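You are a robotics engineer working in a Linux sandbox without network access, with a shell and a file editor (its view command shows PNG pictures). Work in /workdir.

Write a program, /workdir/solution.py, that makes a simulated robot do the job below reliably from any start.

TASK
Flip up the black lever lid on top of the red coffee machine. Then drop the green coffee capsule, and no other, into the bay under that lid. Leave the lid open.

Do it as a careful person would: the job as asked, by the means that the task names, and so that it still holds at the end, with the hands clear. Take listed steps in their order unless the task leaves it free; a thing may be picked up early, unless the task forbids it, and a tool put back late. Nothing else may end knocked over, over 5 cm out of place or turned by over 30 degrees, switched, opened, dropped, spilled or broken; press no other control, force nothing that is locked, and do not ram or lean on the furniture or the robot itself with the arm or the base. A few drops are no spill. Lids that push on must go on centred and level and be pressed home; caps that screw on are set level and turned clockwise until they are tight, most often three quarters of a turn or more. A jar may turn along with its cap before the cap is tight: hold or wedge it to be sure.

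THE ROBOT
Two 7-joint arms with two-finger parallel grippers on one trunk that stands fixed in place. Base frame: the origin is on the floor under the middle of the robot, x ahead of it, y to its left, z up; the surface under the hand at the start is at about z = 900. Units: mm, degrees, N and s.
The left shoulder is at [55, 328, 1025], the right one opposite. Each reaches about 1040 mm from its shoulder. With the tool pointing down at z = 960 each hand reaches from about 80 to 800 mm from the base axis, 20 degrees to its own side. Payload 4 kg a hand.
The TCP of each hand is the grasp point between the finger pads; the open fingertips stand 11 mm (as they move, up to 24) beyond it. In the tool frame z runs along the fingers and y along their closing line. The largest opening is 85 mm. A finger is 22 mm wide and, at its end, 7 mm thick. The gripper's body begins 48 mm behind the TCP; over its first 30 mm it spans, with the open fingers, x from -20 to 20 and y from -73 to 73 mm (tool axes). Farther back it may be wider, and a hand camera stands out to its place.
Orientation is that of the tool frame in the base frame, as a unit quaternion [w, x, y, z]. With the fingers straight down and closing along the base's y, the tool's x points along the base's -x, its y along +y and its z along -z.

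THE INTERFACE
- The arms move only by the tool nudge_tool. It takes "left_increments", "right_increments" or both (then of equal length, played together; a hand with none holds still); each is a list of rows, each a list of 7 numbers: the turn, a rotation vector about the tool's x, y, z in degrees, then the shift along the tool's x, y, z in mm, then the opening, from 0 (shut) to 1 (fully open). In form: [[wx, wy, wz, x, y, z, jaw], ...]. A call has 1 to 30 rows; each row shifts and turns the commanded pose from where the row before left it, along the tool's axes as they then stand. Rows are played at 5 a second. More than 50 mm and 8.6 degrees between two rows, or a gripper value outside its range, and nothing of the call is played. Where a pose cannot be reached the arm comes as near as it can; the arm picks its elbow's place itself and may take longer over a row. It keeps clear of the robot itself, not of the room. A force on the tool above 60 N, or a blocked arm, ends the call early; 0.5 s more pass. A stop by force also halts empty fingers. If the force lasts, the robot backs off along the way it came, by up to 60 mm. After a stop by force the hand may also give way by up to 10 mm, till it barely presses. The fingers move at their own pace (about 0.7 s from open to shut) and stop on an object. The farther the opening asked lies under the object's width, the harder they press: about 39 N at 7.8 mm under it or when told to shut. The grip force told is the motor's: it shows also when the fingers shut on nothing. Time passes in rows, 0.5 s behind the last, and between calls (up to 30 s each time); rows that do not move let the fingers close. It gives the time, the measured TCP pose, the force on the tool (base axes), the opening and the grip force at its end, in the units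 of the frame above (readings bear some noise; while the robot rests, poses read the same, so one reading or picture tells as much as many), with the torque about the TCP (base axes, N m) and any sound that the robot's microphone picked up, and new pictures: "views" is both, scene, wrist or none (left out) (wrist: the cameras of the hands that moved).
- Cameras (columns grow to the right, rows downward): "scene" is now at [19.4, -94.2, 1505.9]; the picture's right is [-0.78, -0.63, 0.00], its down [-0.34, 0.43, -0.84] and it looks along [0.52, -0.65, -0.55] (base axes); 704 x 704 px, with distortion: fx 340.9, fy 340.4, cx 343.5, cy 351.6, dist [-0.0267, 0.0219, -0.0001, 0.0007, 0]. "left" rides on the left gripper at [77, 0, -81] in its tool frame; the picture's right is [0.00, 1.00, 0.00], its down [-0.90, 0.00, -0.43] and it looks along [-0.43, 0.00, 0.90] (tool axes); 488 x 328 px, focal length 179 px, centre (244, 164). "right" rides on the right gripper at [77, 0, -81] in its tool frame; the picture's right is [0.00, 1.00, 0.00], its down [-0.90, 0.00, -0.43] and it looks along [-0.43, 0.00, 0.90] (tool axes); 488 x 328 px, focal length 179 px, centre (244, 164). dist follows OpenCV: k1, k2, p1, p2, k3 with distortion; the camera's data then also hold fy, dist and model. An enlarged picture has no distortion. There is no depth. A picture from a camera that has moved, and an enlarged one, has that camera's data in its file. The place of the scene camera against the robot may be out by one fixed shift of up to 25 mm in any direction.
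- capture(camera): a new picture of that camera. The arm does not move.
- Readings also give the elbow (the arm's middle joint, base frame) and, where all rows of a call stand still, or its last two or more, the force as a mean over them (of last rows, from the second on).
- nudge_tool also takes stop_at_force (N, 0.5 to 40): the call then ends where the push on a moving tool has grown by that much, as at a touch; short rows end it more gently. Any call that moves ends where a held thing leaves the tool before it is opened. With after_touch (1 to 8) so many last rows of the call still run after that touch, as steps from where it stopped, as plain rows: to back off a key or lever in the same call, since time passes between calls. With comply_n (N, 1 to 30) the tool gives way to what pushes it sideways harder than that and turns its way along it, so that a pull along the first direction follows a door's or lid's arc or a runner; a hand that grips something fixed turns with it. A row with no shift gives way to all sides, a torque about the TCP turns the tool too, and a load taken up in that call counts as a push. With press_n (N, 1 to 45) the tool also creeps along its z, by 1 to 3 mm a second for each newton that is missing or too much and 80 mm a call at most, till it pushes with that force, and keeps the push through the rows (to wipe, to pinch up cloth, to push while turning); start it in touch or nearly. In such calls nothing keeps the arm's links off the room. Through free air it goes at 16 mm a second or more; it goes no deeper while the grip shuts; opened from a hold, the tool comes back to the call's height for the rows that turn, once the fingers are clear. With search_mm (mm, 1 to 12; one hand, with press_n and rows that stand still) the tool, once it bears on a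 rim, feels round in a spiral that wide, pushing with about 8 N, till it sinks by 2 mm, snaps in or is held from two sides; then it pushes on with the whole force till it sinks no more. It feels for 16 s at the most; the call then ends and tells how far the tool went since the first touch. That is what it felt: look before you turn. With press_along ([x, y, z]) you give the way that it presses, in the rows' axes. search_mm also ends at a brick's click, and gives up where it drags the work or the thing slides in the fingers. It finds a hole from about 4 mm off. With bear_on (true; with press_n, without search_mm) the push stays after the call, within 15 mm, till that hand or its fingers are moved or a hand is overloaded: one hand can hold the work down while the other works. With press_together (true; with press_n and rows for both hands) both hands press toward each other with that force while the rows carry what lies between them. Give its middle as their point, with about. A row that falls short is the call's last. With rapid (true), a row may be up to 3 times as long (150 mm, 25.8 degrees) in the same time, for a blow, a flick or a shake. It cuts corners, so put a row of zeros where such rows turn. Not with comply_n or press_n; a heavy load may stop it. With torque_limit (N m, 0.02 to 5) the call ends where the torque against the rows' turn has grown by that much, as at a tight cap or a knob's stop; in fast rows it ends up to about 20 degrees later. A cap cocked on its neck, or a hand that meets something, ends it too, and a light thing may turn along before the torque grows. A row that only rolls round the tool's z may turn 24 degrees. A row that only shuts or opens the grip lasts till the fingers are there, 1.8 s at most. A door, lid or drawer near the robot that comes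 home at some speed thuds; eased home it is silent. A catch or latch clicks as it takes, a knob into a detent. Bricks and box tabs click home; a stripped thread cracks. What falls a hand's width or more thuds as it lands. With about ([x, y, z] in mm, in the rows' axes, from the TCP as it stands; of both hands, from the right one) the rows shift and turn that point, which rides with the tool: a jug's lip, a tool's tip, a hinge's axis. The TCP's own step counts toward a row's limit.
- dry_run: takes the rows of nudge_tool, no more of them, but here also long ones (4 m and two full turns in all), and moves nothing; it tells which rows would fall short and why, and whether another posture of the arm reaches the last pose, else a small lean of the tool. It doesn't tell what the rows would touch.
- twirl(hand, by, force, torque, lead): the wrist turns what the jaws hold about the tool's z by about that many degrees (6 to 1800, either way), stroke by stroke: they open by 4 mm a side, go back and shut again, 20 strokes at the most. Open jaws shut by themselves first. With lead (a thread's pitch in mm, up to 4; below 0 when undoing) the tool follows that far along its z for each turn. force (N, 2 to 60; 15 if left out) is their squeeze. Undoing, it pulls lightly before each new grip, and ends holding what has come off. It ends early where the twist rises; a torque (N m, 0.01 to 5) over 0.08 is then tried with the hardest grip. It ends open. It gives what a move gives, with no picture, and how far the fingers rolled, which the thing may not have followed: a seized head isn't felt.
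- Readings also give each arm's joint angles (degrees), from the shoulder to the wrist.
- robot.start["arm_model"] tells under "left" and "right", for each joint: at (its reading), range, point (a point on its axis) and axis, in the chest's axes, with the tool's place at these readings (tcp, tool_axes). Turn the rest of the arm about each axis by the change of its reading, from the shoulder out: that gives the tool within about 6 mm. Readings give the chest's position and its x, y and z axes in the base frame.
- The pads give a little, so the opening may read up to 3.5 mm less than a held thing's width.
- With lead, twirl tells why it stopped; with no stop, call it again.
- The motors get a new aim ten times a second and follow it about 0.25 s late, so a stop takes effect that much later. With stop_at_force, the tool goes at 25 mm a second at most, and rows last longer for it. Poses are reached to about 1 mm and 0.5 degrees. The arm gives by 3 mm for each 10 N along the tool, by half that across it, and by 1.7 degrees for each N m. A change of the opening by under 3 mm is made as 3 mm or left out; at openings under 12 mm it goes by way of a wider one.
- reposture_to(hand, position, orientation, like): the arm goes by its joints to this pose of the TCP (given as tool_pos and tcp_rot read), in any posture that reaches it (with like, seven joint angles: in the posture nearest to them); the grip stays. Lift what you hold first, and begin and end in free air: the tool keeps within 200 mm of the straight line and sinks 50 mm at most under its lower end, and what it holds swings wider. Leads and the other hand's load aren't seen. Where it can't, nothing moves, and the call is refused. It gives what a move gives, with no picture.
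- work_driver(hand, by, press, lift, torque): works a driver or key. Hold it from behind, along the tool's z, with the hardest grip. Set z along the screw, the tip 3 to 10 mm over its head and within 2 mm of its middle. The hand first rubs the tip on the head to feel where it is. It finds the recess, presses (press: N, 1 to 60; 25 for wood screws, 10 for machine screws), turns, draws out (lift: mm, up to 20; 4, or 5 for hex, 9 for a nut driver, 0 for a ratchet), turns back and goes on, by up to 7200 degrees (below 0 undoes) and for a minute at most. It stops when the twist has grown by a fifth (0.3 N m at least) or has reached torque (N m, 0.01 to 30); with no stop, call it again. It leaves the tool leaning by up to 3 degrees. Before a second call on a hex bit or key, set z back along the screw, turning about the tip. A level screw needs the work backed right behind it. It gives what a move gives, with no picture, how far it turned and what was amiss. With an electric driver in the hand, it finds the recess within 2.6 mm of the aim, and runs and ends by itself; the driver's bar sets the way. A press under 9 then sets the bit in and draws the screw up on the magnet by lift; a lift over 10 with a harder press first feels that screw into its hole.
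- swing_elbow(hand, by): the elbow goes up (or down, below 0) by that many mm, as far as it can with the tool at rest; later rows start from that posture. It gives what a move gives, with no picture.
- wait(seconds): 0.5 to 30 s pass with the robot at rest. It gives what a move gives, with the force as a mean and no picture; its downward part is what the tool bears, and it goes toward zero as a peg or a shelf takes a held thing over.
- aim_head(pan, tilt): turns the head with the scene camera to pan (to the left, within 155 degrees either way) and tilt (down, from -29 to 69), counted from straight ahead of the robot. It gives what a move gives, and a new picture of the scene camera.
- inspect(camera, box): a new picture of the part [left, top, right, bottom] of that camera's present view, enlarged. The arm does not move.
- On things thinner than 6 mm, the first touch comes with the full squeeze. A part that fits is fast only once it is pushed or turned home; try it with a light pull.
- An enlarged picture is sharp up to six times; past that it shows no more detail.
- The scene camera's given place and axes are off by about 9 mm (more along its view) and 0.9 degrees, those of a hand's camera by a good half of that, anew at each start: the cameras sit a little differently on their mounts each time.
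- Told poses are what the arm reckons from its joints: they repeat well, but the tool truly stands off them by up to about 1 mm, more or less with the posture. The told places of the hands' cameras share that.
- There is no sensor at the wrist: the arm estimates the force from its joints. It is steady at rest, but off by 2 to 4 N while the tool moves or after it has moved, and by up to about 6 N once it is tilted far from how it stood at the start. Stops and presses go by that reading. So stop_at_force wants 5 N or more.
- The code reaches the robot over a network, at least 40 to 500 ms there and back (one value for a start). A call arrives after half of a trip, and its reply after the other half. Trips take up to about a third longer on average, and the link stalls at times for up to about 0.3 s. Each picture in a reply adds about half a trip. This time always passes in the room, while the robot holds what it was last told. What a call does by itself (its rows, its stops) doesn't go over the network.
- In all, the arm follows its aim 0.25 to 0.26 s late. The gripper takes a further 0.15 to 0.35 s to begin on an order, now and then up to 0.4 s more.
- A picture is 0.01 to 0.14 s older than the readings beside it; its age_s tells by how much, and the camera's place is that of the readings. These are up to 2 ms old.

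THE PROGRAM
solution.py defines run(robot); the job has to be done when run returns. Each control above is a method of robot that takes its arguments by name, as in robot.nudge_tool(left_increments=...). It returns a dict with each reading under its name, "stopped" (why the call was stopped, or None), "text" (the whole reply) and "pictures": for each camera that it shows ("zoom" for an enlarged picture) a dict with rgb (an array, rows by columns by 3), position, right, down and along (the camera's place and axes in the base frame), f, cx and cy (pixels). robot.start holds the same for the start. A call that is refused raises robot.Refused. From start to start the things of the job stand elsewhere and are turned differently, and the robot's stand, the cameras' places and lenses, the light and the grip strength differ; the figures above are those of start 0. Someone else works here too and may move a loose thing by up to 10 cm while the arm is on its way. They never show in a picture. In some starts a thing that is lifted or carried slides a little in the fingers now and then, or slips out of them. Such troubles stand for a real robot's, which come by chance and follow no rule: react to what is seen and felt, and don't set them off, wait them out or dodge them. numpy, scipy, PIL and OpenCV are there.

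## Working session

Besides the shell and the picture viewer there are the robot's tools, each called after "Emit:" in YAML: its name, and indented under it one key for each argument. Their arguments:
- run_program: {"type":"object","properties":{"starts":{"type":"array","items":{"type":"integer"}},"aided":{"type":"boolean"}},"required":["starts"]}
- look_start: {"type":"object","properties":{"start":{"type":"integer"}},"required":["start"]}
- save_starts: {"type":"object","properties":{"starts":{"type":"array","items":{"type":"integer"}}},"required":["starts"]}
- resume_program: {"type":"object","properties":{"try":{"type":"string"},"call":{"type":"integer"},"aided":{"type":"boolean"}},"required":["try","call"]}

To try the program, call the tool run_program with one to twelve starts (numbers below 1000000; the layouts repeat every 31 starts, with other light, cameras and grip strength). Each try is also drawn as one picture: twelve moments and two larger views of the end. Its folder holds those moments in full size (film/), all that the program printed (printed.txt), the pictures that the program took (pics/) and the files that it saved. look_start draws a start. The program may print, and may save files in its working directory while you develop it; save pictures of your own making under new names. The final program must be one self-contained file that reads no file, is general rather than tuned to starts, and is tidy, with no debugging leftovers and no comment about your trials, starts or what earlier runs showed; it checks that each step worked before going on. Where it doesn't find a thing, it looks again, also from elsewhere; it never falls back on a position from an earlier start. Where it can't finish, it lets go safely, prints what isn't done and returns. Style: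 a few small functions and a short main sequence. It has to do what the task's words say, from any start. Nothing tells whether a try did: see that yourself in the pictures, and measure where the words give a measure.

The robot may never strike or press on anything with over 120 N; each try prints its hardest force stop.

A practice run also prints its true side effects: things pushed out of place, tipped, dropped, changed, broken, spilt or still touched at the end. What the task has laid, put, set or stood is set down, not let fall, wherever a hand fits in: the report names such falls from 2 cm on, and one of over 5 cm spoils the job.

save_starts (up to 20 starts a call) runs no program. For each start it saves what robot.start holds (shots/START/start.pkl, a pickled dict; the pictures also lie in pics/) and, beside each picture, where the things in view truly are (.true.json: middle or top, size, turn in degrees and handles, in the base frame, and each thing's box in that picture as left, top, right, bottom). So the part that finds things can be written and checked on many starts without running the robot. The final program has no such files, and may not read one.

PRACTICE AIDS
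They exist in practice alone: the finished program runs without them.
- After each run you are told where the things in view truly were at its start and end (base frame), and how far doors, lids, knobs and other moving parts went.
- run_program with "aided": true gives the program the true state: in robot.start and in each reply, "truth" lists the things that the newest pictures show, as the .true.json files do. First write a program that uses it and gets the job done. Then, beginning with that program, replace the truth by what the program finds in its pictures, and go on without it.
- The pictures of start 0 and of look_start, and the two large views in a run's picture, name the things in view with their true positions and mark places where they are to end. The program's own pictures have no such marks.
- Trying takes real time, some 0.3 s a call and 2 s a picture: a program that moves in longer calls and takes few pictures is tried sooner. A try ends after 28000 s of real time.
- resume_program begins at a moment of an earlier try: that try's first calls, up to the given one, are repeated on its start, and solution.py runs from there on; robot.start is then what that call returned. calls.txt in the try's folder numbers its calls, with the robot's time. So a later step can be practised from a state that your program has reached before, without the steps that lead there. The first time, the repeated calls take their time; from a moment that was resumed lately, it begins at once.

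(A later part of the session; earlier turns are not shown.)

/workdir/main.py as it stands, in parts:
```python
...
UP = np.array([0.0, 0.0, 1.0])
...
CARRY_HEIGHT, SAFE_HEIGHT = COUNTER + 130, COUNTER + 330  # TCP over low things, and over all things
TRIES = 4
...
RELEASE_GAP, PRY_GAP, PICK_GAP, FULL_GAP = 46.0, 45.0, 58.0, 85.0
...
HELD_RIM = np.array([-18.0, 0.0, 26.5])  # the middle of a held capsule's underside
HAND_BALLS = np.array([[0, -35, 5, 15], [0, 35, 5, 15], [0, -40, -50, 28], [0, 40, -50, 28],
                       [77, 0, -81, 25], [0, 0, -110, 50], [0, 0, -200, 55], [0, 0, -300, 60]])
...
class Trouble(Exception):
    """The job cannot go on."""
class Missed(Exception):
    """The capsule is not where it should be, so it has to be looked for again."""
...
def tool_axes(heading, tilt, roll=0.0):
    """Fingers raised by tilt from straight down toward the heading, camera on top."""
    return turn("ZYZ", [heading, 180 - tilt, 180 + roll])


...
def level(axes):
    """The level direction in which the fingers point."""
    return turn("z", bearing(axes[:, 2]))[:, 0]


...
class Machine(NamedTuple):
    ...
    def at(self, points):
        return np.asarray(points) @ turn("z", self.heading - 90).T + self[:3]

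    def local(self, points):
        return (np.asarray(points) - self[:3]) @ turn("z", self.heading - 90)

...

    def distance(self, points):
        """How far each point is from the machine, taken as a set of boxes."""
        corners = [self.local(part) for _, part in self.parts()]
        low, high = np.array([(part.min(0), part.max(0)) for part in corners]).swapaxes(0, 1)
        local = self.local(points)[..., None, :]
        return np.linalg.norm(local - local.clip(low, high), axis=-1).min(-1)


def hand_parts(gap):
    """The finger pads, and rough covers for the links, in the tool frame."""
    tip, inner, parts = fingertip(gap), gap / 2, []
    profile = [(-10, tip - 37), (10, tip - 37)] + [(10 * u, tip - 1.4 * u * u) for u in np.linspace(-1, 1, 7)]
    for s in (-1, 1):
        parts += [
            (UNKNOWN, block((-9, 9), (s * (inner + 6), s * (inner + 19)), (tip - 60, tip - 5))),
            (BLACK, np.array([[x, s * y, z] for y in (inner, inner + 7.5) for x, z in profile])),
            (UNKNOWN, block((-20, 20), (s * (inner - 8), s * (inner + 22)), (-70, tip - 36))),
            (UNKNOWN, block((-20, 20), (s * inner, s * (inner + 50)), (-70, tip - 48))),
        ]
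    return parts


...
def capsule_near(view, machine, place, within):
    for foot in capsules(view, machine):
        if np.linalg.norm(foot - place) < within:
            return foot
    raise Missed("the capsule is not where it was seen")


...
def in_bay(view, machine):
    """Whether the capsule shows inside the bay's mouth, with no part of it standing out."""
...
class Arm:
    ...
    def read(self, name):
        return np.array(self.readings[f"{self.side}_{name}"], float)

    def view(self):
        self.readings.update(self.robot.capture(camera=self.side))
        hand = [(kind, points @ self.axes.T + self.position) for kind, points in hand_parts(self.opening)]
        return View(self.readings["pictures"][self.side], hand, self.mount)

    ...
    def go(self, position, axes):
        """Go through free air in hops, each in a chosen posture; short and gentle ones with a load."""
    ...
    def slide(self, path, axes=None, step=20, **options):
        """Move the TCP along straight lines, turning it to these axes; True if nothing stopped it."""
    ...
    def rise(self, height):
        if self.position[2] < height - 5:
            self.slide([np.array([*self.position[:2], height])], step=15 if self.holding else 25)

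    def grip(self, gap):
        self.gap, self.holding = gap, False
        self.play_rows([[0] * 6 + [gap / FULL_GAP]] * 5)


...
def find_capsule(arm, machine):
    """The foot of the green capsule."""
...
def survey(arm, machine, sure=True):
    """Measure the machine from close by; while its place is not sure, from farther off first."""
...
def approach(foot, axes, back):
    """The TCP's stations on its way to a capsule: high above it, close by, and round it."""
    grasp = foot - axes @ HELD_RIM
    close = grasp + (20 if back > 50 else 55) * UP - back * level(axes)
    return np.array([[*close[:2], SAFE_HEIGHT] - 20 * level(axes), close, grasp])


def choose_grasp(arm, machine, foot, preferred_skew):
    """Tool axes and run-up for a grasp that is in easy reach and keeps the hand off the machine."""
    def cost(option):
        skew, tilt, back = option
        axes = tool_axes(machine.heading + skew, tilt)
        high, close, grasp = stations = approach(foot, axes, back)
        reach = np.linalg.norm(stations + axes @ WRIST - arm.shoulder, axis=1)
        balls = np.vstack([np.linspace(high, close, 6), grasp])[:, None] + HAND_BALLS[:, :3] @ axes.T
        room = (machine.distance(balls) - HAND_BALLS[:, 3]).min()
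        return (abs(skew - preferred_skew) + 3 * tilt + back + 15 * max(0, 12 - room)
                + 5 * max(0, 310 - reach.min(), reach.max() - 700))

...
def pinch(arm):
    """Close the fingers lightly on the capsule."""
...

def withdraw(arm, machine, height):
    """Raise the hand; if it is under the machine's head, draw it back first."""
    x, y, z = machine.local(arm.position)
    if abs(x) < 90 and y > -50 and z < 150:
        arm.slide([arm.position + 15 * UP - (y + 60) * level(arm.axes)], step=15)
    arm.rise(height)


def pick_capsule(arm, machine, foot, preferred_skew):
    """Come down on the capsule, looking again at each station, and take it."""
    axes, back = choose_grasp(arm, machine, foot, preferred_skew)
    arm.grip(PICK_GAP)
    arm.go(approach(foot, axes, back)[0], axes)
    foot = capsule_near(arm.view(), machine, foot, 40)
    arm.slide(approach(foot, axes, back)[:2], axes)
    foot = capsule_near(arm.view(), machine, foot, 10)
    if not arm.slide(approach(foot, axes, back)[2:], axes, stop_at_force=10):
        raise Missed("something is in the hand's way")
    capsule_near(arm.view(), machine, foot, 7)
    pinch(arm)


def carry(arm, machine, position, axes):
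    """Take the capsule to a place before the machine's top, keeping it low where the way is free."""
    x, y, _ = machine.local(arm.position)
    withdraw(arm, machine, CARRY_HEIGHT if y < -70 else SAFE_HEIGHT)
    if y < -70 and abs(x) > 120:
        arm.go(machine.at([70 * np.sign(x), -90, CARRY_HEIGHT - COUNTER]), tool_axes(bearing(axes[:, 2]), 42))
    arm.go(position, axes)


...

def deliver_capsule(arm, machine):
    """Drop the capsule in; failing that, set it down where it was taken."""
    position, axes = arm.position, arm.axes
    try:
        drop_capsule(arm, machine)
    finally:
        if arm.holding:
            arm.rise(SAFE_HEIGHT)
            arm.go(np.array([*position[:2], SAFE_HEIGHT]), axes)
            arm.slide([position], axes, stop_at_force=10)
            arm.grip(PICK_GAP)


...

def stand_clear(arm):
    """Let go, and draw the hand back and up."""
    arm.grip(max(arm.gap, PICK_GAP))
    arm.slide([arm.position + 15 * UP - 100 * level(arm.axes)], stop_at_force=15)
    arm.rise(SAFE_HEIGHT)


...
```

Emit:
run_program:
  starts: [156,172,155,167]

```text
start 156: the program ran to its end; ended at 105 s after 55 calls; force stops 0; side effects: none; picture: runs/024_start156/film.png
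truly, at the start (base frame, mm): capsule lid middle [399.0, -830.0, 1142.0], turned to -0.0 degrees (shut 0.0, open 95.0); coffee capsule middle [19.0, -546.0, 913.0], turned 138.0 degrees; coffee capsule middle [35.0, -862.0, 917.0], turned -95.0 degrees; capsule box middle [13.0, -880.0, 942.0], turned -5.0 degrees; coffee capsule middle [-5.0, -859.0, 917.0], turned -95.0 degrees; coffee capsule middle [32.0, -902.0, 917.0], turned -95.0 degrees; coffee capsule middle [-8.0, -899.0, 917.0], turned -95.0 degrees; capsule coffee machine middle [423.0, -933.0, 1019.0], turned -167.0 degrees; beige pot middle [79.0, -1052.0, 1003.0], turned -95.0 degrees
truly, at the end (base frame, mm): capsule lid middle [416.0, -903.0, 1209.0], turned to 95.0 degrees (shut 0.0, open 95.0); coffee capsule middle [407.0, -851.0, 1121.0], turned 92.0 degrees; capsule bay top [404.0, -851.0, 1108.0], turned -167.0 degrees; capsule coffee machine middle [423.0, -933.0, 1019.0], turned -167.0 degrees; coffee machine power key middle [393.0, -983.0, 1110.0], slid to -0.0 (shut 0.0, open 3.0)
truly, parts that move: capsule lid turns from 0 (shut) to 95 (open) degrees: -0 at the start, -0 to 95 on the way, 95 at the end; coffee machine power key slides from 0 (shut) to 3 (open) mm: -0 at the start, -0 to -0 on the way, -0 at the end; coffee machine lungo key slides from 0 (shut) to 3 (open) mm: -0 at the start, -0 to -0 on the way, -0 at the end; coffee machine espresso key slides from 0 (shut) to 3 (open) mm: -0 at the start, -0 to -0 on the way, -0 at the end; pan cupboard door turns from 0 (shut) to 92 (open) degrees: 0 at the start, 0 to 0 on the way, 0 at the end; oven temperature dial turns from 0 (shut) to 300 (open) degrees: 0 at the start, 0 to 0 on the way, 0 at the end; front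 right hob knob turns from 0 (shut) to 270 (open) degrees: 0 at the start, 0 to 0 on the way, 0 at the end
DBG grasp [ 303. -320.    0.] 60 50 30 60 49.6
DBG pinch 32.6 17.2
DBG down [-0.4 -0.7  0.6] [-19.   -0.6  26. ]
Done: the lid is open and the green capsule lies in the bay.

start 172: the program ran to its end; ended at 103 s after 54 calls; force stops 0; side effects: none; picture: runs/024_start172/film.png
truly, at the start (base frame, mm): capsule lid middle [391.0, -842.0, 1142.0], turned to -0.0 degrees (shut 0.0, open 95.0); coffee capsule middle [110.0, -608.0, 913.0], turned 164.0 degrees; coffee capsule middle [27.0, -868.0, 917.0], turned -96.0 degrees; capsule box middle [5.0, -886.0, 942.0], turned -6.0 degrees; coffee capsule middle [-13.0, -864.0, 917.0], turned -96.0 degrees; coffee capsule middle [23.0, -908.0, 917.0], turned -96.0 degrees; coffee capsule middle [-17.0, -904.0, 917.0], turned -96.0 degrees; capsule coffee machine middle [413.0, -946.0, 1019.0], turned -168.0 degrees; beige pot middle [68.0, -1058.0, 1003.0], turned -96.0 degrees
truly, at the end (base frame, mm): capsule lid middle [407.0, -916.0, 1209.0], turned to 95.0 degrees (shut 0.0, open 95.0); coffee capsule middle [397.0, -866.0, 1121.0], turned -101.0 degrees; capsule bay top [396.0, -864.0, 1108.0], turned -168.0 degrees; capsule coffee machine middle [413.0, -946.0, 1019.0], turned -168.0 degrees; coffee machine power key middle [383.0, -996.0, 1110.0], slid to -0.0 (shut 0.0, open 3.0)
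truly, parts that move: capsule lid turns from 0 (shut) to 95 (open) degrees: -0 at the start, -0 to 95 on the way, 95 at the end; coffee machine power key slides from 0 (shut) to 3 (open) mm: -0 at the start, -0 to -0 on the way, -0 at the end; coffee machine lungo key slides from 0 (shut) to 3 (open) mm: -0 at the start, -0 to -0 on the way, -0 at the end; coffee machine espresso key slides from 0 (shut) to 3 (open) mm: -0 at the start, -0 to -0 on the way, -0 at the end; oven temperature dial turns from 0 (shut) to 300 (open) degrees: 0 at the start, 0 to 0 on the way, 0 at the end; front right hob knob turns from 0 (shut) to 270 (open) degrees: 0 at the start, 0 to 0 on the way, 0 at the end; pan cupboard door turns from 0 (shut) to 92 (open) degrees: 0 at the start, 0 to 0 on the way, 0 at the end
DBG grasp [ 226. -244.    0.] -70 50 30 70 50.7
DBG pinch 32.7 20.7
DBG down [-0.5  0.3  0.6] [-19.6  -0.5  25.7]
Done: the lid is open and the green capsule lies in the bay.

start 155: the program ran to its end; ended at 142 s after 68 calls; force stops 0; side effects: none; picture: runs/024_start155/film.png
truly, at the start (base frame, mm): capsule lid middle [523.0, -720.0, 1142.0], turned to -0.0 degrees (shut 0.0, open 95.0); oven temperature dial middle [477.0, -331.0, 785.0], turned to 0.0 degrees (shut 0.0, open 300.0); front right hob knob middle [469.0, -256.0, 783.0], turned to 0.0 degrees (shut 0.0, open 270.0); back right hob knob middle [462.0, -192.0, 783.0], turned to 0.0 degrees (shut 0.0, open 270.0); oven function dial middle [423.0, 161.0, 785.0], turned to 0.0 degrees (shut 0.0, open 180.0); front left hob knob middle [432.0, 82.0, 783.0], turned to 0.0 degrees (shut 0.0, open 270.0)
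truly, at the end (base frame, mm): capsule lid middle [554.0, -788.0, 1209.0], turned to 95.0 degrees (shut 0.0, open 95.0); coffee capsule middle [537.0, -742.0, 1121.0], turned 79.0 degrees; capsule bay top [532.0, -740.0, 1108.0], turned -156.0 degrees; capsule coffee machine middle [567.0, -816.0, 1019.0], turned -156.0 degrees; coffee machine power key middle [548.0, -871.0, 1110.0], slid to -0.0 (shut 0.0, open 3.0); oven function dial middle [423.0, 161.0, 785.0], turned to 0.0 degrees (shut 0.0, open 180.0); front left hob knob middle [432.0, 82.0, 783.0], turned to 0.0 degrees (shut 0.0, open 270.0)
truly, parts that move: capsule lid turns from 0 (shut) to 95 (open) degrees: -0 at the start, -0 to 95 on the way, 95 at the end; oven temperature dial turns from 0 (shut) to 300 (open) degrees: 0 at the start, 0 to 0 on the way, 0 at the end; front right hob knob turns from 0 (shut) to 270 (open) degrees: 0 at the start, 0 to 0 on the way, 0 at the end; back right hob knob turns from 0 (shut) to 270 (open) degrees: 0 at the start, 0 to 0 on the way, 0 at the end; oven function dial turns from 0 (shut) to 180 (open) degrees: 0 at the start, 0 to 0 on the way, 0 at the end; front left hob knob turns from 0 (shut) to 270 (open) degrees: 0 at the start, 0 to 0 on the way, 0 at the end; coffee machine power key slides from 0 (shut) to 3 (open) mm: -0 at the start, -0 to -0 on the way, -0 at the end; coffee machine lungo key slides from 0 (shut) to 3 (open) mm: -0 at the start, -0 to -0 on the way, -0 at the end
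DBG grasp [ 329. -189.    0.] 50 50 30 50 65.5
Looking again: the capsule is not where it was seen.
DBG grasp [ 384. -175.    0.] 40 50 30 40 87.7
DBG pinch 32.8 18.3
DBG down [-1.9  0.4 -0.8] [-17.9  -0.6  26.6]
Done: the lid is open and the green capsule lies in the bay.

start 167: the program ran to its end; ended at 126 s after 62 calls; force stops 0; side effects: none; picture: runs/024_start167/film.png
truly, at the start (base frame, mm): capsule lid middle [887.0, -133.0, 1142.0], turned to -0.0 degrees (shut 0.0, open 95.0); coffee capsule middle [359.0, -465.0, 913.0], turned 136.0 degrees; coffee capsule middle [669.0, -473.0, 917.0], turned -42.0 degrees; coffee capsule middle [696.0, -444.0, 917.0], turned -42.0 degrees; capsule box middle [698.0, -472.0, 942.0], turned 48.0 degrees; coffee capsule middle [699.0, -500.0, 917.0], turned -42.0 degrees; coffee capsule middle [726.0, -470.0, 917.0], turned -42.0 degrees; back left hob knob middle [331.0, 358.0, 783.0], turned to 0.0 degrees (shut 0.0, open 270.0); front left hob knob middle [282.0, 401.0, 783.0], turned to 0.0 degrees (shut 0.0, open 270.0); back right hob knob middle [488.0, 218.0, 783.0], turned to 0.0 degrees (shut 0.0, open 270.0); oven function dial middle [222.0, 454.0, 785.0], turned to 0.0 degrees (shut 0.0, open 180.0); kitchen roll middle [740.0, -643.0, 1045.0], turned -42.0 degrees; front right hob knob middle [536.0, 175.0, 783.0], turned to 0.0 degrees (shut 0.0, open 270.0); beige pot middle [874.0, -522.0, 1003.0], turned -42.0 degrees
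truly, at the end (base frame, mm): capsule lid middle [956.0, -163.0, 1209.0], turned to 95.0 degrees (shut 0.0, open 95.0); coffee capsule middle [913.0, -142.0, 1121.0], turned 123.0 degrees; capsule bay top [908.0, -141.0, 1108.0], turned -114.0 degrees; back left hob knob middle [331.0, 358.0, 783.0], turned to 0.0 degrees (shut 0.0, open 270.0); front left hob knob middle [282.0, 401.0, 783.0], turned to 0.0 degrees (shut 0.0, open 270.0); capsule coffee machine middle [984.0, -175.0, 1019.0], turned -114.0 degrees; coffee machine power key middle [1007.0, -229.0, 1110.0], slid to -0.0 (shut 0.0, open 3.0); back right hob knob middle [488.0, 218.0, 783.0], turned to 0.0 degrees (shut 0.0, open 270.0); oven function dial middle [222.0, 454.0, 785.0], turned to 0.0 degrees (shut 0.0, open 180.0); front right hob knob middle [536.0, 175.0, 783.0], turned to 0.0 degrees (shut 0.0, open 270.0)
truly, parts that move: capsule lid turns from 0 (shut) to 95 (open) degrees: -0 at the start, -0 to 95 on the way, 95 at the end; back left hob knob turns from 0 (shut) to 270 (open) degrees: 0 at the start, 0 to 0 on the way, 0 at the end; front left hob knob turns from 0 (shut) to 270 (open) degrees: 0 at the start, 0 to 0 on the way, 0 at the end; back right hob knob turns from 0 (shut) to 270 (open) degrees: 0 at the start, 0 to 0 on the way, 0 at the end; oven function dial turns from 0 (shut) to 180 (open) degrees: 0 at the start, 0 to 0 on the way, 0 at the end; front right hob knob turns from 0 (shut) to 270 (open) degrees: 0 at the start, 0 to 0 on the way, 0 at the end; coffee machine power key slides from 0 (shut) to 3 (open) mm: -0 at the start, -0 to -0 on the way, -0 at the end; coffee machine lungo key slides from 0 (shut) to 3 (open) mm: -0 at the start, -0 to -0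 on the way, -0 at the end
DBG grasp [ 515. -308.    0.] 60 50 30 60 62.7
DBG pinch 32.3 20.2
DBG down [-0.5  0.4  0.3] [-18.6  -0.4  26.2]
Done: the lid is open and the green capsule lies in the bay.
```

```bash
cd /workdir && cat > e5.py <<'E'


real_drop = drop_capsule
def truth(arm, machine):
    arm.view()
    for t in arm.readings.get("truth", []):
        if t["name"] == "coffee capsule" and not (abs(machine.local(t["centre"])[:2] - (387, 7)) < 45).all():
            print("   truth", machine.local(t["centre"]).round(), t.get("tilt"))

def drop_capsule(arm, machine):
    if not CASES:
        return real_drop(arm, machine)
    (x, y, z), skew, tilt = CASES.pop(0)
    print("== case", x, y, z, skew, tilt)
    axes = tool_axes(machine.heading + skew, tilt)
    goal = machine.at([x, y, z]) - axes @ HELD_RIM
    withdraw(arm, machine, SAFE_HEIGHT)
    back = 110 * level(axes) if abs(x) < 100 and z < 150 else 0 * UP
    arm.go(np.array([*goal[:2], SAFE_HEIGHT]) - back, axes)
    arm.slide([goal - back, goal], axes)
    arm.grip(46)
    truth(arm, machine)
    raise Missed("test")
E
(cat main.py e5.py; echo "CASES=[((300,-200,95),20,75),((200,-130,95),-25,20),((0,25,22),0,76),((0,25,241),0,50),((95,60,4),0,50),((60,-90,200),0,55),((10,-45,285),0,62),((0,15,265),0,62)]") > solution.py
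```

```text
(no output)
```

Emit:
run_program:
  starts: [167]
  aided: true

```text
start 167: the program ran to its end; ended at 279 s after 135 calls; force stops 0; side effects: coffee capsule was dropped, not set down; picture: runs/025_start167/film.png
truly, at the start (base frame, mm): capsule lid middle [887.0, -133.0, 1142.0], turned to -0.0 degrees (shut 0.0, open 95.0); coffee capsule middle [359.0, -465.0, 913.0], turned 136.0 degrees; coffee capsule middle [669.0, -473.0, 917.0], turned -42.0 degrees; coffee capsule middle [696.0, -444.0, 917.0], turned -42.0 degrees; capsule box middle [698.0, -472.0, 942.0], turned 48.0 degrees; coffee capsule middle [699.0, -500.0, 917.0], turned -42.0 degrees; coffee capsule middle [726.0, -470.0, 917.0], turned -42.0 degrees; back left hob knob middle [331.0, 358.0, 783.0], turned to 0.0 degrees (shut 0.0, open 270.0); front left hob knob middle [282.0, 401.0, 783.0], turned to 0.0 degrees (shut 0.0, open 270.0); back right hob knob middle [488.0, 218.0, 783.0], turned to 0.0 degrees (shut 0.0, open 270.0); oven function dial middle [222.0, 454.0, 785.0], turned to 0.0 degrees (shut 0.0, open 180.0); kitchen roll middle [740.0, -643.0, 1045.0], turned -42.0 degrees; front right hob knob middle [536.0, 175.0, 783.0], turned to 0.0 degrees (shut 0.0, open 270.0); beige pot middle [874.0, -522.0, 1003.0], turned -42.0 degrees
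truly, at the end (base frame, mm): capsule lid middle [956.0, -163.0, 1209.0], turned to 95.0 degrees (shut 0.0, open 95.0); coffee capsule middle [694.0, -51.0, 913.0], turned 73.0 degrees; capsule bay top [908.0, -141.0, 1108.0], turned -114.0 degrees; coffee machine power key middle [1007.0, -229.0, 1110.0], slid to -0.0 (shut 0.0, open 3.0); capsule coffee machine middle [984.0, -175.0, 1019.0], turned -114.0 degrees; back left hob knob middle [331.0, 358.0, 783.0], turned to 0.0 degrees (shut 0.0, open 270.0); front left hob knob middle [282.0, 401.0, 783.0], turned to 0.0 degrees (shut 0.0, open 270.0); back right hob knob middle [488.0, 218.0, 783.0], turned to 0.0 degrees (shut 0.0, open 270.0); oven function dial middle [222.0, 454.0, 785.0], turned to 0.0 degrees (shut 0.0, open 180.0); front right hob knob middle [536.0, 175.0, 783.0], turned to 0.0 degrees (shut 0.0, open 270.0); water tank middle [1104.0, -227.0, 1015.0], turned -42.0 degrees
truly, parts that move: capsule lid turns from 0 (shut) to 95 (open) degrees: -0 at the start, -0 to 95 on the way, 95 at the end; back left hob knob turns from 0 (shut) to 270 (open) degrees: 0 at the start, 0 to 0 on the way, 0 at the end; front left hob knob turns from 0 (shut) to 270 (open) degrees: 0 at the start, 0 to 0 on the way, 0 at the end; back right hob knob turns from 0 (shut) to 270 (open) degrees: 0 at the start, 0 to 0 on the way, 0 at the end; oven function dial turns from 0 (shut) to 180 (open) degrees: 0 at the start, 0 to 0 on the way, 0 at the end; front right hob knob turns from 0 (shut) to 270 (open) degrees: 0 at the start, 0 to 0 on the way, 0 at the end; coffee machine power key slides from 0 (shut) to 3 (open) mm: -0 at the start, -0 to -0 on the way, -0 at the end; coffee machine lungo key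 slides from 0 (shut) to 3 (open) mm: -0 at the start, -0 to -0 on the way, -0 at the end
DBG grasp [ 516. -308.    0.] 60 50 30 60 61.2
DBG pinch 32.3 20.0
== case 300 -200 95 20 75
   truth [ 255. -230.   17.] 90
Looking again: test.
DBG grasp [ 253. -227.    0.] 0 50 30 0 121.5
DBG pinch 29.9 0.1
DBG pinch 26.8 20.0
== case 200 -130 95 -25 20
DBG refused [ 19.  43.  21.  10.   2. 116. -52.] 152.8
   truth [242. -39.  16.] 90
Looking again: test.
DBG grasp [235. -29.   0.] 20 50 30 0 181.1
DBG pinch 34.1 20.3
== case 0 25 22 0 76
   truth [ 2.  3. 36.] 90
Looking again: test.
DBG grasp [ 3.  9. 19.] 0 62 30 71 233.0
DBG pinch 32.8 19.9
== case 0 25 241 0 50
DBG refused [ 36.  50.  56.  22.  -8.  72. -52.] 259.2
DBG refused [ 33.  54.  75.  13. -32.  77. -46.] 259.2
DBG refused [ 30.  58.  94.   3. -57.  82. -40.] 259.2
DBG stop stopped in row 5 (right hand): the force on the tool changed by as muc 32.8 20.5 [ 842. -115. 1164.] 268.2
Not done: the capsule is not in the bay, because the hand does not get to its place.
```

```bash
cd /workdir && python - <<'E'
s=open('main.py').read()
def between(s,a,b,new):
    i=s.index(a); j=s.index(b,i) if b else len(s)
    return s[:i]+new+s[j:]
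s=between(s,'def pick_capsule(','def carry(','''def pick_capsule(arm, machine, foot, preferred_skew):
    """Come down on the capsule, looking again at each station; gives the way that the hand came."""
    axes, back = choose_grasp(arm, machine, foot, preferred_skew)
    arm.grip(PICK_GAP)
    arm.go(approach(foot, axes, back)[0], axes)
    foot = capsule_near(arm.view(), machine, foot, 40)
    arm.slide(approach(foot, axes, back)[:2], axes)
    foot = capsule_near(arm.view(), machine, foot, 10)
    stations = approach(foot, axes, back)
    if not arm.slide(stations[2:], axes, stop_at_force=10):
        raise Missed("something is in the hand's way")
    capsule_near(arm.view(), machine, foot, 7)
    pinch(arm)
    return stations, axes


''')
s=between(s,'def deliver_capsule(','def stand_clear(','''def deliver_capsule(arm, machine, stations, axes):
    """Drop the capsule in; failing that, set it down where it was taken."""
    try:
        drop_capsule(arm, machine)
    finally:
        if arm.holding:
            withdraw(arm, machine, SAFE_HEIGHT)
            arm.go(stations[0], axes)
            arm.slide(stations[1:], axes, stop_at_force=10)
            arm.grip(PICK_GAP)


def load_capsule(arm, machine):
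    """Fetch the capsule and drop it in, as often as it takes to see it in the bay."""
    for preferred_skew in (0, 0, 20, -20) * TRIES:
        taken = None
        try:
            taken = pick_capsule(arm, machine, find_capsule(arm, machine), preferred_skew)
            deliver_capsule(arm, machine, *taken)
        except Missed as why:
            print(f"Looking again: {why}.")
            arm.grip(PICK_GAP)
        withdraw(arm, machine, SAFE_HEIGHT - 10)
        arm.grip(FULL_GAP)
        if taken:
            machine = survey(arm, machine)
            if in_bay(arm.view(), machine):
                return machine
    raise Trouble("it is missed or lost every time")


''')
open('main.py','w').write(s)
E
(cat main.py e5.py; echo "CASES=[((0,25,241),0,62),((95,60,4),0,50),((60,-90,200),0,55),((10,-45,285),0,62),((0,15,265),0,62),((-90,20,30),0,62),((0,30,265),0,62)]") > solution.py
```

```text
(no output)
```

Emit:
run_program:
  starts: [167,156]
  aided: true

```text
start 167: the program ran to its end; ended at 287 s after 136 calls; force stops 0; side effects: none; picture: runs/026_start167/film.png
truly, at the start (base frame, mm): capsule lid middle [887.0, -133.0, 1142.0], turned to -0.0 degrees (shut 0.0, open 95.0); coffee capsule middle [359.0, -465.0, 913.0], turned 136.0 degrees; coffee capsule middle [669.0, -473.0, 917.0], turned -42.0 degrees; coffee capsule middle [696.0, -444.0, 917.0], turned -42.0 degrees; capsule box middle [698.0, -472.0, 942.0], turned 48.0 degrees; coffee capsule middle [699.0, -500.0, 917.0], turned -42.0 degrees; coffee capsule middle [726.0, -470.0, 917.0], turned -42.0 degrees; back left hob knob middle [331.0, 358.0, 783.0], turned to 0.0 degrees (shut 0.0, open 270.0); front left hob knob middle [282.0, 401.0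, 783.0], turned to 0.0 degrees (shut 0.0, open 270.0); back right hob knob middle [488.0, 218.0, 783.0], turned to 0.0 degrees (shut 0.0, open 270.0); oven function dial middle [222.0, 454.0, 785.0], turned to 0.0 degrees (shut 0.0, open 180.0); kitchen roll middle [740.0, -643.0, 1045.0], turned -42.0 degrees; front right hob knob middle [536.0, 175.0, 783.0], turned to 0.0 degrees (shut 0.0, open 270.0); beige pot middle [874.0, -522.0, 1003.0], turned -42.0 degrees
truly, at the end (base frame, mm): capsule lid middle [970.0, -139.0, 1209.0], turned to 94.3 degrees (shut 0.0, open 95.0); coffee capsule middle [813.0, -137.0, 913.0], turned -41.0 degrees; capsule bay top [927.0, -110.0, 1108.0], turned -123.0 degrees; coffee machine lungo key middle [979.0, -192.0, 1110.0], slid to -0.0 (shut 0.0, open 3.0); coffee machine power key middle [1011.0, -212.0, 1110.0], slid to -0.0 (shut 0.0, open 3.0); capsule coffee machine middle [997.0, -156.0, 1019.0], turned -123.0 degrees; back left hob knob middle [331.0, 358.0, 783.0], turned to 0.0 degrees (shut 0.0, open 270.0); front left hob knob middle [282.0, 401.0, 783.0], turned to 0.0 degrees (shut 0.0, open 270.0); back right hob knob middle [488.0, 218.0, 783.0], turned to 0.0 degrees (shut 0.0, open 270.0); oven function dial middle [222.0, 454.0, 785.0], turned to 0.0 degrees (shut 0.0, open 180.0); coffee capsule middle [696.0, -444.0, 917.0], turned -42.0 degrees; capsule box middle [698.0, -472.0, 942.0], turned 48.0 degrees; front right hob knob middle [536.0, 175.0, 783.0], turned to 0.0 degrees (shut 0.0, open 270.0); coffee capsule middle [726.0, -470.0, 917.0], turned -42.0 degrees; coffee capsule middle [669.0, -473.0, 917.0], turned -42.0 degrees; beige pot middle [874.0, -522.0, 1003.0], turned -42.0 degrees
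truly, parts that move: capsule lid turns from 0 (shut) to 95 (open) degrees: -0 at the start, -0 to 95 on the way, 94.3 at the end; back left hob knob turns from 0 (shut) to 270 (open) degrees: 0 at the start, 0 to 0 on the way, 0 at the end; front left hob knob turns from 0 (shut) to 270 (open) degrees: 0 at the start, 0 to 0 on the way, 0 at the end; back right hob knob turns from 0 (shut) to 270 (open) degrees: 0 at the start, 0 to 0 on the way, 0 at the end; oven function dial turns from 0 (shut) to 180 (open) degrees: 0 at the start, 0 to 0 on the way, 0 at the end; front right hob knob turns from 0 (shut) to 270 (open) degrees: 0 at the start, 0 to 0 on the way, 0 at the end; coffee machine power key slides from 0 (shut) to 3 (open) mm: -0 at the start, -0 to -0 on the way, -0 at the end; coffee machine lungo key slides from 0 (shut) to 3 (open) mm: -0 at the start, -0 to -0 on the way, -0 at the end
DBG grasp [ 516. -307.    0.] 60 50 30 60 61.8
Looking again: the capsule is not where it was seen.
DBG grasp [ 526. -224.    0.] -50 50 30 50 82.9
DBG pinch 32.3 20.3
== case 0 25 241 0 62
   truth [ -1.  26. 250.] 0
Looking again: test.
DBG grasp [ -0.  24. 238.] 20 50 30 4 138.9
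DBG pinch 32.8 20.4
== case 95 60 4 0 50
   truth [95. 62. 13.] 0
Looking again: test.
DBG stop stopped in row 10 (right hand): the arm was blocked (hand on something 58.3 0.4 [ 859. -216. 1007.] 172.2
DBG grasp [131.  76.   0.] 10 50 30 30 177.9
DBG pinch 32.3 20.2
== case 60 -90 200 0 55
   truth [ 81. -15.  14.] 0
Looking again: test.
DBG grasp [ 83. -15.   0.] 60 50 30 60 218.9
DBG pinch 31.9 20.2
== case 10 -45 285 0 62
DBG refused [ 31.  53.  65.  17. -27.  76. -37.] 250.9
DBG refused [ 42.  62.  91.   3. -33.  86. -56.] 250.9
Not done: the capsule is not in the bay, because the hand does not get to its place.

start 156: the program ran to its end; ended at 401 s after 223 calls; force stops 0; side effects: coffee capsule on the floor; coffee capsule was dropped, not set down; picture: runs/026_start156/film.png
truly, at the start (base frame, mm): capsule lid middle [399.0, -830.0, 1142.0], turned to -0.0 degrees (shut 0.0, open 95.0); coffee capsule middle [19.0, -546.0, 913.0], turned 138.0 degrees; coffee capsule middle [35.0, -862.0, 917.0], turned -95.0 degrees; capsule box middle [13.0, -880.0, 942.0], turned -5.0 degrees; coffee capsule middle [-5.0, -859.0, 917.0], turned -95.0 degrees; coffee capsule middle [32.0, -902.0, 917.0], turned -95.0 degrees; coffee capsule middle [-8.0, -899.0, 917.0], turned -95.0 degrees; capsule coffee machine middle [423.0, -933.0, 1019.0], turned -167.0 degrees; beige pot middle [79.0, -1052.0, 1003.0], turned -95.0 degrees
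truly, at the end (base frame, mm): 
truly, parts that move: capsule lid turns from 0 (shut) to 95 (open) degrees: -0 at the start, -0 to 95 on the way, 95 at the end; coffee machine power key slides from 0 (shut) to 3 (open) mm: -0 at the start, -0 to -0 on the way, -0 at the end; coffee machine lungo key slides from 0 (shut) to 3 (open) mm: -0 at the start, -0 to -0 on the way, -0 at the end; coffee machine espresso key slides from 0 (shut) to 3 (open) mm: -0 at the start, -0 to -0 on the way, -0 at the end; pan cupboard door turns from 0 (shut) to 92 (open) degrees: 0 at the start, 0 to 0 on the way, 0 at the end; oven temperature dial turns from 0 (shut) to 300 (open) degrees: 0 at the start, 0 to 0 on the way, 0 at the end; front right hob knob turns from 0 (shut) to 270 (open) degrees: 0 at the start, 0 to 0 on the way, 0 at the end; back right hob knob turns from 0 (shut) to 270 (open) degrees: 0 at the start, 0 to 0 on the way, 0 at the end
DBG grasp [ 305. -320.    0.] 60 50 30 60 49.5
DBG pinch 32.3 17.1
== case 0 25 241 0 62
DBG stop stopped (right hand): the held thing left the tool; the commanded pose 30.3 0.1 [ 227. -690. 1229.] 80.8
Looking again: the capsule slipped out of the fingers.
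DBG grasp [ 604. -409.    0.] 0 50 30 0 97.2
DBG pinch 31.6 33.8
== case 95 60 4 0 50
DBG stop stopped in row 10 (right hand): the held thing left the tool; the comm 30.3 0.2 [-289. -508. 1067.] 119.8
Looking again: the capsule slipped out of the fingers.
DBG grasp [ 617. -248.    0.] 20 50 30 0 144.8
DBG pinch 33.7 20.8
== case 60 -90 200 0 55
DBG stop stopped in row 8 (right hand): the held thing left the tool; the comma 29.9 0.1 [-262. -687. 1039.] 164.9
Looking again: the capsule slipped out of the fingers.
DBG grasp [ 476. -145.    0.] 10 50 30 30 185.4
DBG pinch 32.6 17.8
== case 10 -45 285 0 62
Looking again: test.
DBG grasp [ -31. -143.    0.] -10 50 30 10 230.0
DBG pinch 32.0 17.0
== case 0 15 265 0 62
DBG stop stopped in row 13 (right hand): the held thing left the tool; the comm 29.6 0.1 [ 383. -641. 1113.] 249.0
Looking again: the capsule slipped out of the fingers.
DBG grasp [ 6. 21. 19.] 0 62 30 51 257.6
DBG pinch 32.6 17.6
== case -90 20 30 0 62
   truth [-84.  55.  16.] 90
Looking again: test.
DBG grasp [-91.  55.   0.] -40 76 30 157 299.4
DBG stop stopped in row 4 (right hand): the force on the tool changed by as muc 58.5 0.2 [ 493. -800.  930.] 314.5
Looking again: something is in the hand's way.
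DBG grasp [-79.  55.  -0.] -20 50 30 276 321.4
DBG pinch 29.6 0.0
DBG pinch 26.9 16.9
== case 0 30 265 0 62
Looking again: test.
DBG refused [-69. -26.   6. 102.   8.  66.  -8.] 381.7
Not done: the capsule is not in the bay, because the green capsule is nowhere within reach.
```

```bash
cd /workdir && python - <<'E'
s=open('main.py').read()
def between(s,a,b,new):
    i=s.index(a); j=s.index(b,i) if b else len(s)
    return s[:i]+new+s[j:]
s=between(s,'    def distance(self, points):','def hand_parts(','''    def room(self, path, axes):
        """The least gap between the hand on this path and the machine, taken as a set of boxes."""
        parts = [self.local(points) for _, points in self.parts()]
        low, high = np.array([(part.min(0), part.max(0)) for part in parts]).swapaxes(0, 1)
        centres = self.local(path[:, None] + HAND_BALLS[:, :3] @ axes.T)[..., None, :]
        return (np.linalg.norm(centres - centres.clip(low, high), axis=-1).min(-1) - HAND_BALLS[:, 3]).min()


''')
s=s.replace('''        balls = np.vstack([np.linspace(high, close, 6), grasp])[:, None] + HAND_BALLS[:, :3] @ axes.T
        room = (machine.distance(balls) - HAND_BALLS[:, 3]).min()
''','''        room = machine.room(np.vstack([np.linspace(high, close, 8), grasp]), axes)
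''')
s=between(s,'def withdraw(','def pick_capsule(','''def withdraw(arm, machine, height):
    """Raise the hand, first drawing it back as far as it takes to pass the machine."""
    for back in range(0, 136, 15):
        low = arm.position + 15 * UP - back * level(arm.axes)
        high = np.array([*low[:2], max(height, low[2])])
        if machine.room(np.linspace(low, high, 8), arm.axes) > 5:
            break
    if back:
        arm.slide([low], step=15)
    arm.rise(height)


''')
open('main.py','w').write(s)
E
cat > e6.py <<'E'


def failing(f, pattern, value=None):
    pattern = list(pattern)
    def g(*a, **k):
        fail = pattern.pop(0) if pattern else False
        r = f(*a, **k)
        print("  ", f.__name__, "forced fail" if fail else "", np.round(r, 1) if r else r)
        return value if fail else r
    return g
spot_machine = failing(spot_machine, SPOT)
measure_machine = failing(measure_machine, MEAS)
stands_there = failing(stands_there, STANDS, False)
E
(cat main.py; echo "SPOT=[1];MEAS=[1,0,1];STANDS=[1,0,1,1,1,1]"; cat e6.py) > solution.py
```

```text
(no output)
```

Emit:
run_program:
  starts: [175,158]
  aided: true

```text
start 175: the program crashed; ended at 50 s after 21 calls; force stops 0; side effects: none; picture: runs/027_start175/film.png
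truly, at the start (base frame, mm): capsule lid middle [169.0, 887.0, 1142.0], turned to -0.0 degrees (shut 0.0, open 95.0); coffee capsule middle [577.0, 535.0, 913.0], turned -49.0 degrees; capsule bay top [177.0, 907.0, 1108.0], turned -23.0 degrees; capsule coffee machine middle [209.0, 984.0, 1019.0], turned -23.0 degrees; oven temperature dial middle [-83.0, 587.0, 785.0], turned to 0.0 degrees (shut 0.0, open 300.0); front right hob knob middle [-132.0, 530.0, 783.0], turned to 0.0 degrees (shut 0.0, open 270.0)
truly, at the end (base frame, mm): capsule lid middle [169.0, 887.0, 1142.0], turned to -0.0 degrees (shut 0.0, open 95.0); coffee capsule middle [577.0, 535.0, 913.0], turned -49.0 degrees; capsule coffee machine middle [209.0, 984.0, 1019.0], turned -23.0 degrees; water tank middle [259.0, 1105.0, 1015.0], turned 49.0 degrees; coffee capsule middle [483.0, 701.0, 917.0], turned 49.0 degrees; coffee capsule middle [509.0, 732.0, 917.0], turned 49.0 degrees; capsule box middle [512.0, 703.0, 942.0], turned 139.0 degrees; beige pot middle [558.0, 881.0, 1003.0], turned 49.0 degrees; coffee capsule middle [514.0, 675.0, 917.0], turned 49.0 degrees; coffee capsule middle [540.0, 706.0, 917.0], turned 49.0 degrees; wooden spoon middle [-7.0, 1173.0, 1049.0], turned 98.0 degrees; capsule coffee machine cord middle [435.0, 1069.0, 917.0]; serving spoon middle [-45.0, 1163.0, 1049.0], turned 20.0 degrees
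truly, parts that move: capsule lid turns from 0 (shut) to 95 (open) degrees: -0 at the start, -0 to -0 on the way, -0 at the end; oven temperature dial turns from 0 (shut) to 300 (open) degrees: 0 at the start, 0 to 0 on the way, 0 at the end; front right hob knob turns from 0 (shut) to 270 (open) degrees: 0 at the start, 0 to 0 on the way, 0 at the end; coffee machine power key slides from 0 (shut) to 3 (open) mm: -0 at the start, -0 to -0 on the way, -0 at the end; coffee machine lungo key slides from 0 (shut) to 3 (open) mm: -0 at the start, -0 to -0 on the way, -0 at the end; coffee machine espresso key slides from 0 (shut) to 3 (open) mm: -0 at the start, -0 to -0 on the way, -0 at the end; hood speed dial turns from 0 (shut) to 120 (open) degrees: 0 at the start, 0 to 0 on the way, 0 at the end
  67.5   0. ]
   spot_machine  [151.8 854.1 900.   67.1   0. ]
   measure_machine forced fail [ 1.530e+02  8.494e+02  9.001e+02  6.750e+01 -1.000e-01]
   spot_machine  None
   measure_machine  [ 1.519e+02  8.482e+02  8.996e+02  6.760e+01 -2.000e-01]
   measure_machine forced fail [151.8 846.  899.2  67.5  -0. ]
   measure_machine  [1.540e+02 8.487e+02 8.991e+02 6.680e+01 3.000e-01]
   measure_machine  [1.517e+02 8.461e+02 8.985e+02 6.760e+01 2.000e-01]
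Traceback (most recent call last):
numpy._core._exceptions._UFuncOutputCastingError: Cannot cast ufunc 'multiply' output from dtype('float64') to dtype('bool') with casting rule 'same_kind'

During handling of the above exception, another exception occurred:

Traceback (most recent call last):
  File "solution.py", line 757, in run
    machine = open_lid(arm, survey(arm, machine, sure=False))
  File "solution.py", line 611, in open_lid
    lever_lid(arm, machine, twist=27 + 4 * attempt)
    ~~~~~~~~~^^^^^^^^^^^^^^^^^^^^^^^^^^^^^^^^^^^^^^
  File "solution.py", line 595, in lever_lid
    if stands_there(arm.view(), machine):
       ~~~~~~~~~~~~^^^^^^^^^^^^^^^^^^^^^
  File "solution.py", line 775, in g
    print("  ", f.__name__, "forced fail" if fail else "", np.round(r, 1) if r else r)
                                                           ~~~~~~~~^^^^^^
numpy._core._exceptions._UFuncOutputCastingError: Cannot cast ufunc 'multiply' output from dtype('float64') to dtype('bool') with casting rule 'same_kind'

start 158: the program crashed; ended at 49 s after 23 calls; force stops 0; side effects: none; picture: runs/027_start158/film.png
truly, at the start (base frame, mm): capsule lid middle [948.0, -156.0, 1142.0], turned to -0.0 degrees (shut 0.0, open 95.0); coffee capsule middle [640.0, -408.0, 913.0], turned -145.0 degrees; back left hob knob middle [408.0, 352.0, 783.0], turned to 0.0 degrees (shut 0.0, open 270.0); front left hob knob middle [361.0, 397.0, 783.0], turned to 0.0 degrees (shut 0.0, open 270.0); oven function dial middle [303.0, 452.0, 785.0], turned to 0.0 degrees (shut 0.0, open 180.0); back right hob knob middle [560.0, 208.0, 783.0], turned to 0.0 degrees (shut 0.0, open 270.0); coffee capsule middle [718.0, -490.0, 917.0], turned -44.0 degrees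; coffee capsule middle [746.0, -461.0, 917.0], turned -44.0 degrees
truly, at the end (base frame, mm): capsule lid middle [948.0, -156.0, 1142.0], turned to -0.0 degrees (shut 0.0, open 95.0); coffee capsule middle [640.0, -408.0, 913.0], turned -145.0 degrees; capsule coffee machine middle [1043.0, -202.0, 1019.0], turned -116.0 degrees; back left hob knob middle [408.0, 352.0, 783.0], turned to 0.0 degrees (shut 0.0, open 270.0); front left hob knob middle [361.0, 397.0, 783.0], turned to 0.0 degrees (shut 0.0, open 270.0); water tank middle [1161.0, -258.0, 1015.0], turned -44.0 degrees; oven function dial middle [303.0, 452.0, 785.0], turned to 0.0 degrees (shut 0.0, open 180.0); coffee capsule middle [746.0, -461.0, 917.0], turned -44.0 degrees; coffee capsule middle [775.0, -488.0, 917.0], turned -44.0 degrees; capsule box middle [747.0, -489.0, 942.0], turned 46.0 degrees; beige pot middle [921.0, -545.0, 1003.0], turned -44.0 degrees; capsule coffee machine plug middle [1069.0, -506.0, 1020.0], turned -134.0 degrees; coffee capsule middle [718.0, -490.0, 917.0], turned -44.0 degrees; back right hob knob middle [560.0, 208.0, 783.0], turned to 0.0 degrees (shut 0.0, open 270.0); coffee capsule middle [747.0, -517.0, 917.0], turned -44.0 degrees; wooden spoon middle [1243.0, 4.0, 1049.0], turned 5.0 degrees
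truly, parts that move: capsule lid turns from 0 (shut) to 95 (open) degrees: -0 at the start, -0 to -0 on the way, -0 at the end; back left hob knob turns from 0 (shut) to 270 (open) degrees: 0 at the start, 0 to 0 on the way, 0 at the end; front left hob knob turns from 0 (shut) to 270 (open) degrees: 0 at the start, 0 to 0 on the way, 0 at the end; oven function dial turns from 0 (shut) to 180 (open) degrees: 0 at the start, 0 to 0 on the way, 0 at the end; back right hob knob turns from 0 (shut) to 270 (open) degrees: 0 at the start, 0 to 0 on the way, 0 at the end; coffee machine power key slides from 0 (shut) to 3 (open) mm: -0 at the start, -0 to -0 on the way, -0 at the end; coffee machine lungo key slides from 0 (shut) to 3 (open) mm: -0 at the start, -0 to -0 on the way, -0 at the end; coffee machine espresso key slides from 0 (shut) to 3 (open) mm: -0 at the start, -0 to -0 on the way, -0 at the end
  -29.7    0. ]
   measure_machine forced fail [ 9.100e+02 -1.397e+02  9.011e+02 -2.570e+01  2.000e-01]
   spot_machine  [ 968.1 -137.2  900.   -26.6    0. ]
   measure_machine  [ 909.4 -138.9  900.7  -25.5   -0. ]
   measure_machine forced fail [ 9.082e+02 -1.384e+02  9.018e+02 -2.570e+01  2.000e-01]
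   measure_machine  [ 9.099e+02 -1.400e+02  8.999e+02 -2.620e+01  8.000e-01]
   measure_machine  [ 9.079e+02 -1.386e+02  9.016e+02 -2.560e+01  4.000e-01]
Traceback (most recent call last):
numpy._core._exceptions._UFuncOutputCastingError: Cannot cast ufunc 'multiply' output from dtype('float64') to dtype('bool') with casting rule 'same_kind'

During handling of the above exception, another exception occurred:

Traceback (most recent call last):
  File "solution.py", line 757, in run
    machine = open_lid(arm, survey(arm, machine, sure=False))
  File "solution.py", line 611, in open_lid
    lever_lid(arm, machine, twist=27 + 4 * attempt)
    ~~~~~~~~~^^^^^^^^^^^^^^^^^^^^^^^^^^^^^^^^^^^^^^
  File "solution.py", line 595, in lever_lid
    if stands_there(arm.view(), machine):
       ~~~~~~~~~~~~^^^^^^^^^^^^^^^^^^^^^
  File "solution.py", line 775, in g
    print("  ", f.__name__, "forced fail" if fail else "", np.round(r, 1) if r else r)
                                                           ~~~~~~~~^^^^^^
numpy._core._exceptions._UFuncOutputCastingError: Cannot cast ufunc 'multiply' output from dtype('float64') to dtype('bool') with casting rule 'same_kind'
```

```bash
cd /workdir && sed -i 's/, np.round(r, 1) if r else r)/, bool(r))/' e6.py && (cat main.py; echo "SPOT=[];MEAS=[];STANDS=[1,0,1,1,1,1]"; cat e6.py) > solution.py
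```

```text
(no output)
```

Emit:
run_program:
  starts: [175]
  aided: true

```text
start 175: the program ran to its end; ended at 261 s after 123 calls; force stops 0; side effects: none; picture: runs/028_start175/film.png
truly, at the start (base frame, mm): capsule lid middle [169.0, 887.0, 1142.0], turned to -0.0 degrees (shut 0.0, open 95.0); coffee capsule middle [577.0, 535.0, 913.0], turned -49.0 degrees; capsule bay top [177.0, 907.0, 1108.0], turned -23.0 degrees; capsule coffee machine middle [209.0, 984.0, 1019.0], turned -23.0 degrees; oven temperature dial middle [-83.0, 587.0, 785.0], turned to 0.0 degrees (shut 0.0, open 300.0); front right hob knob middle [-132.0, 530.0, 783.0], turned to 0.0 degrees (shut 0.0, open 270.0)
truly, at the end (base frame, mm): capsule lid middle [197.0, 956.0, 1209.0], turned to 95.0 degrees (shut 0.0, open 95.0); coffee capsule middle [175.0, 906.0, 1121.0], turned 6.0 degrees; capsule bay top [177.0, 907.0, 1108.0], turned -23.0 degrees; coffee machine lungo key middle [248.0, 973.0, 1110.0], slid to -0.0 (shut 0.0, open 3.0); coffee machine espresso key middle [174.0, 1004.0, 1110.0], slid to -0.0 (shut 0.0, open 3.0); capsule coffee machine middle [209.0, 984.0, 1019.0], turned -23.0 degrees; coffee machine power key middle [262.0, 1008.0, 1110.0], slid to -0.0 (shut 0.0, open 3.0)
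truly, parts that move: capsule lid turns from 0 (shut) to 95 (open) degrees: -0 at the start, -0 to 95 on the way, 95 at the end; oven temperature dial turns from 0 (shut) to 300 (open) degrees: 0 at the start, 0 to 0 on the way, 0 at the end; front right hob knob turns from 0 (shut) to 270 (open) degrees: 0 at the start, 0 to 0 on the way, 0 at the end; coffee machine power key slides from 0 (shut) to 3 (open) mm: -0 at the start, -0 to -0 on the way, -0 at the end; coffee machine lungo key slides from 0 (shut) to 3 (open) mm: -0 at the start, -0 to -0 on the way, -0 at the end; coffee machine espresso key slides from 0 (shut) to 3 (open) mm: -0 at the start, -0 to -0 on the way, -0 at the end; far lower cupboard flap turns from 0 (shut) to 80 (open) degrees: 0 at the start, 0 to 0 on the way, 0 at the end
   spot_machine  True
   measure_machine  True
   measure_machine  True
   stands_there forced fail True
   measure_machine  True
   stands_there  True
   measure_machine  True
DBG grasp [ 510. -127.    0.] 0 50 30 0 97.3
DBG pinch 32.6 17.6
   stands_there forced fail True
   measure_machine  True
   stands_there forced fail True
   measure_machine  True
   stands_there forced fail True
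   measure_machine  True
   stands_there forced fail True
   measure_machine  True
DBG stop stopped (left hand): the held thing left the tool; the commanded pose  30.0 0.1 [ 206.  734. 1231.] 170.1
Looking again: the capsule slipped out of the fingers.
   measure_machine  True
DBG grasp [ 666. -179.    0.] 0 50 30 0 189.3
DBG pinch 31.1 38.1
   stands_there  True
DBG down [0.  0.1 0.1] [-17.7   0.1  26.6]
   measure_machine  True
Done: the lid is open and the green capsule lies in the bay.
```

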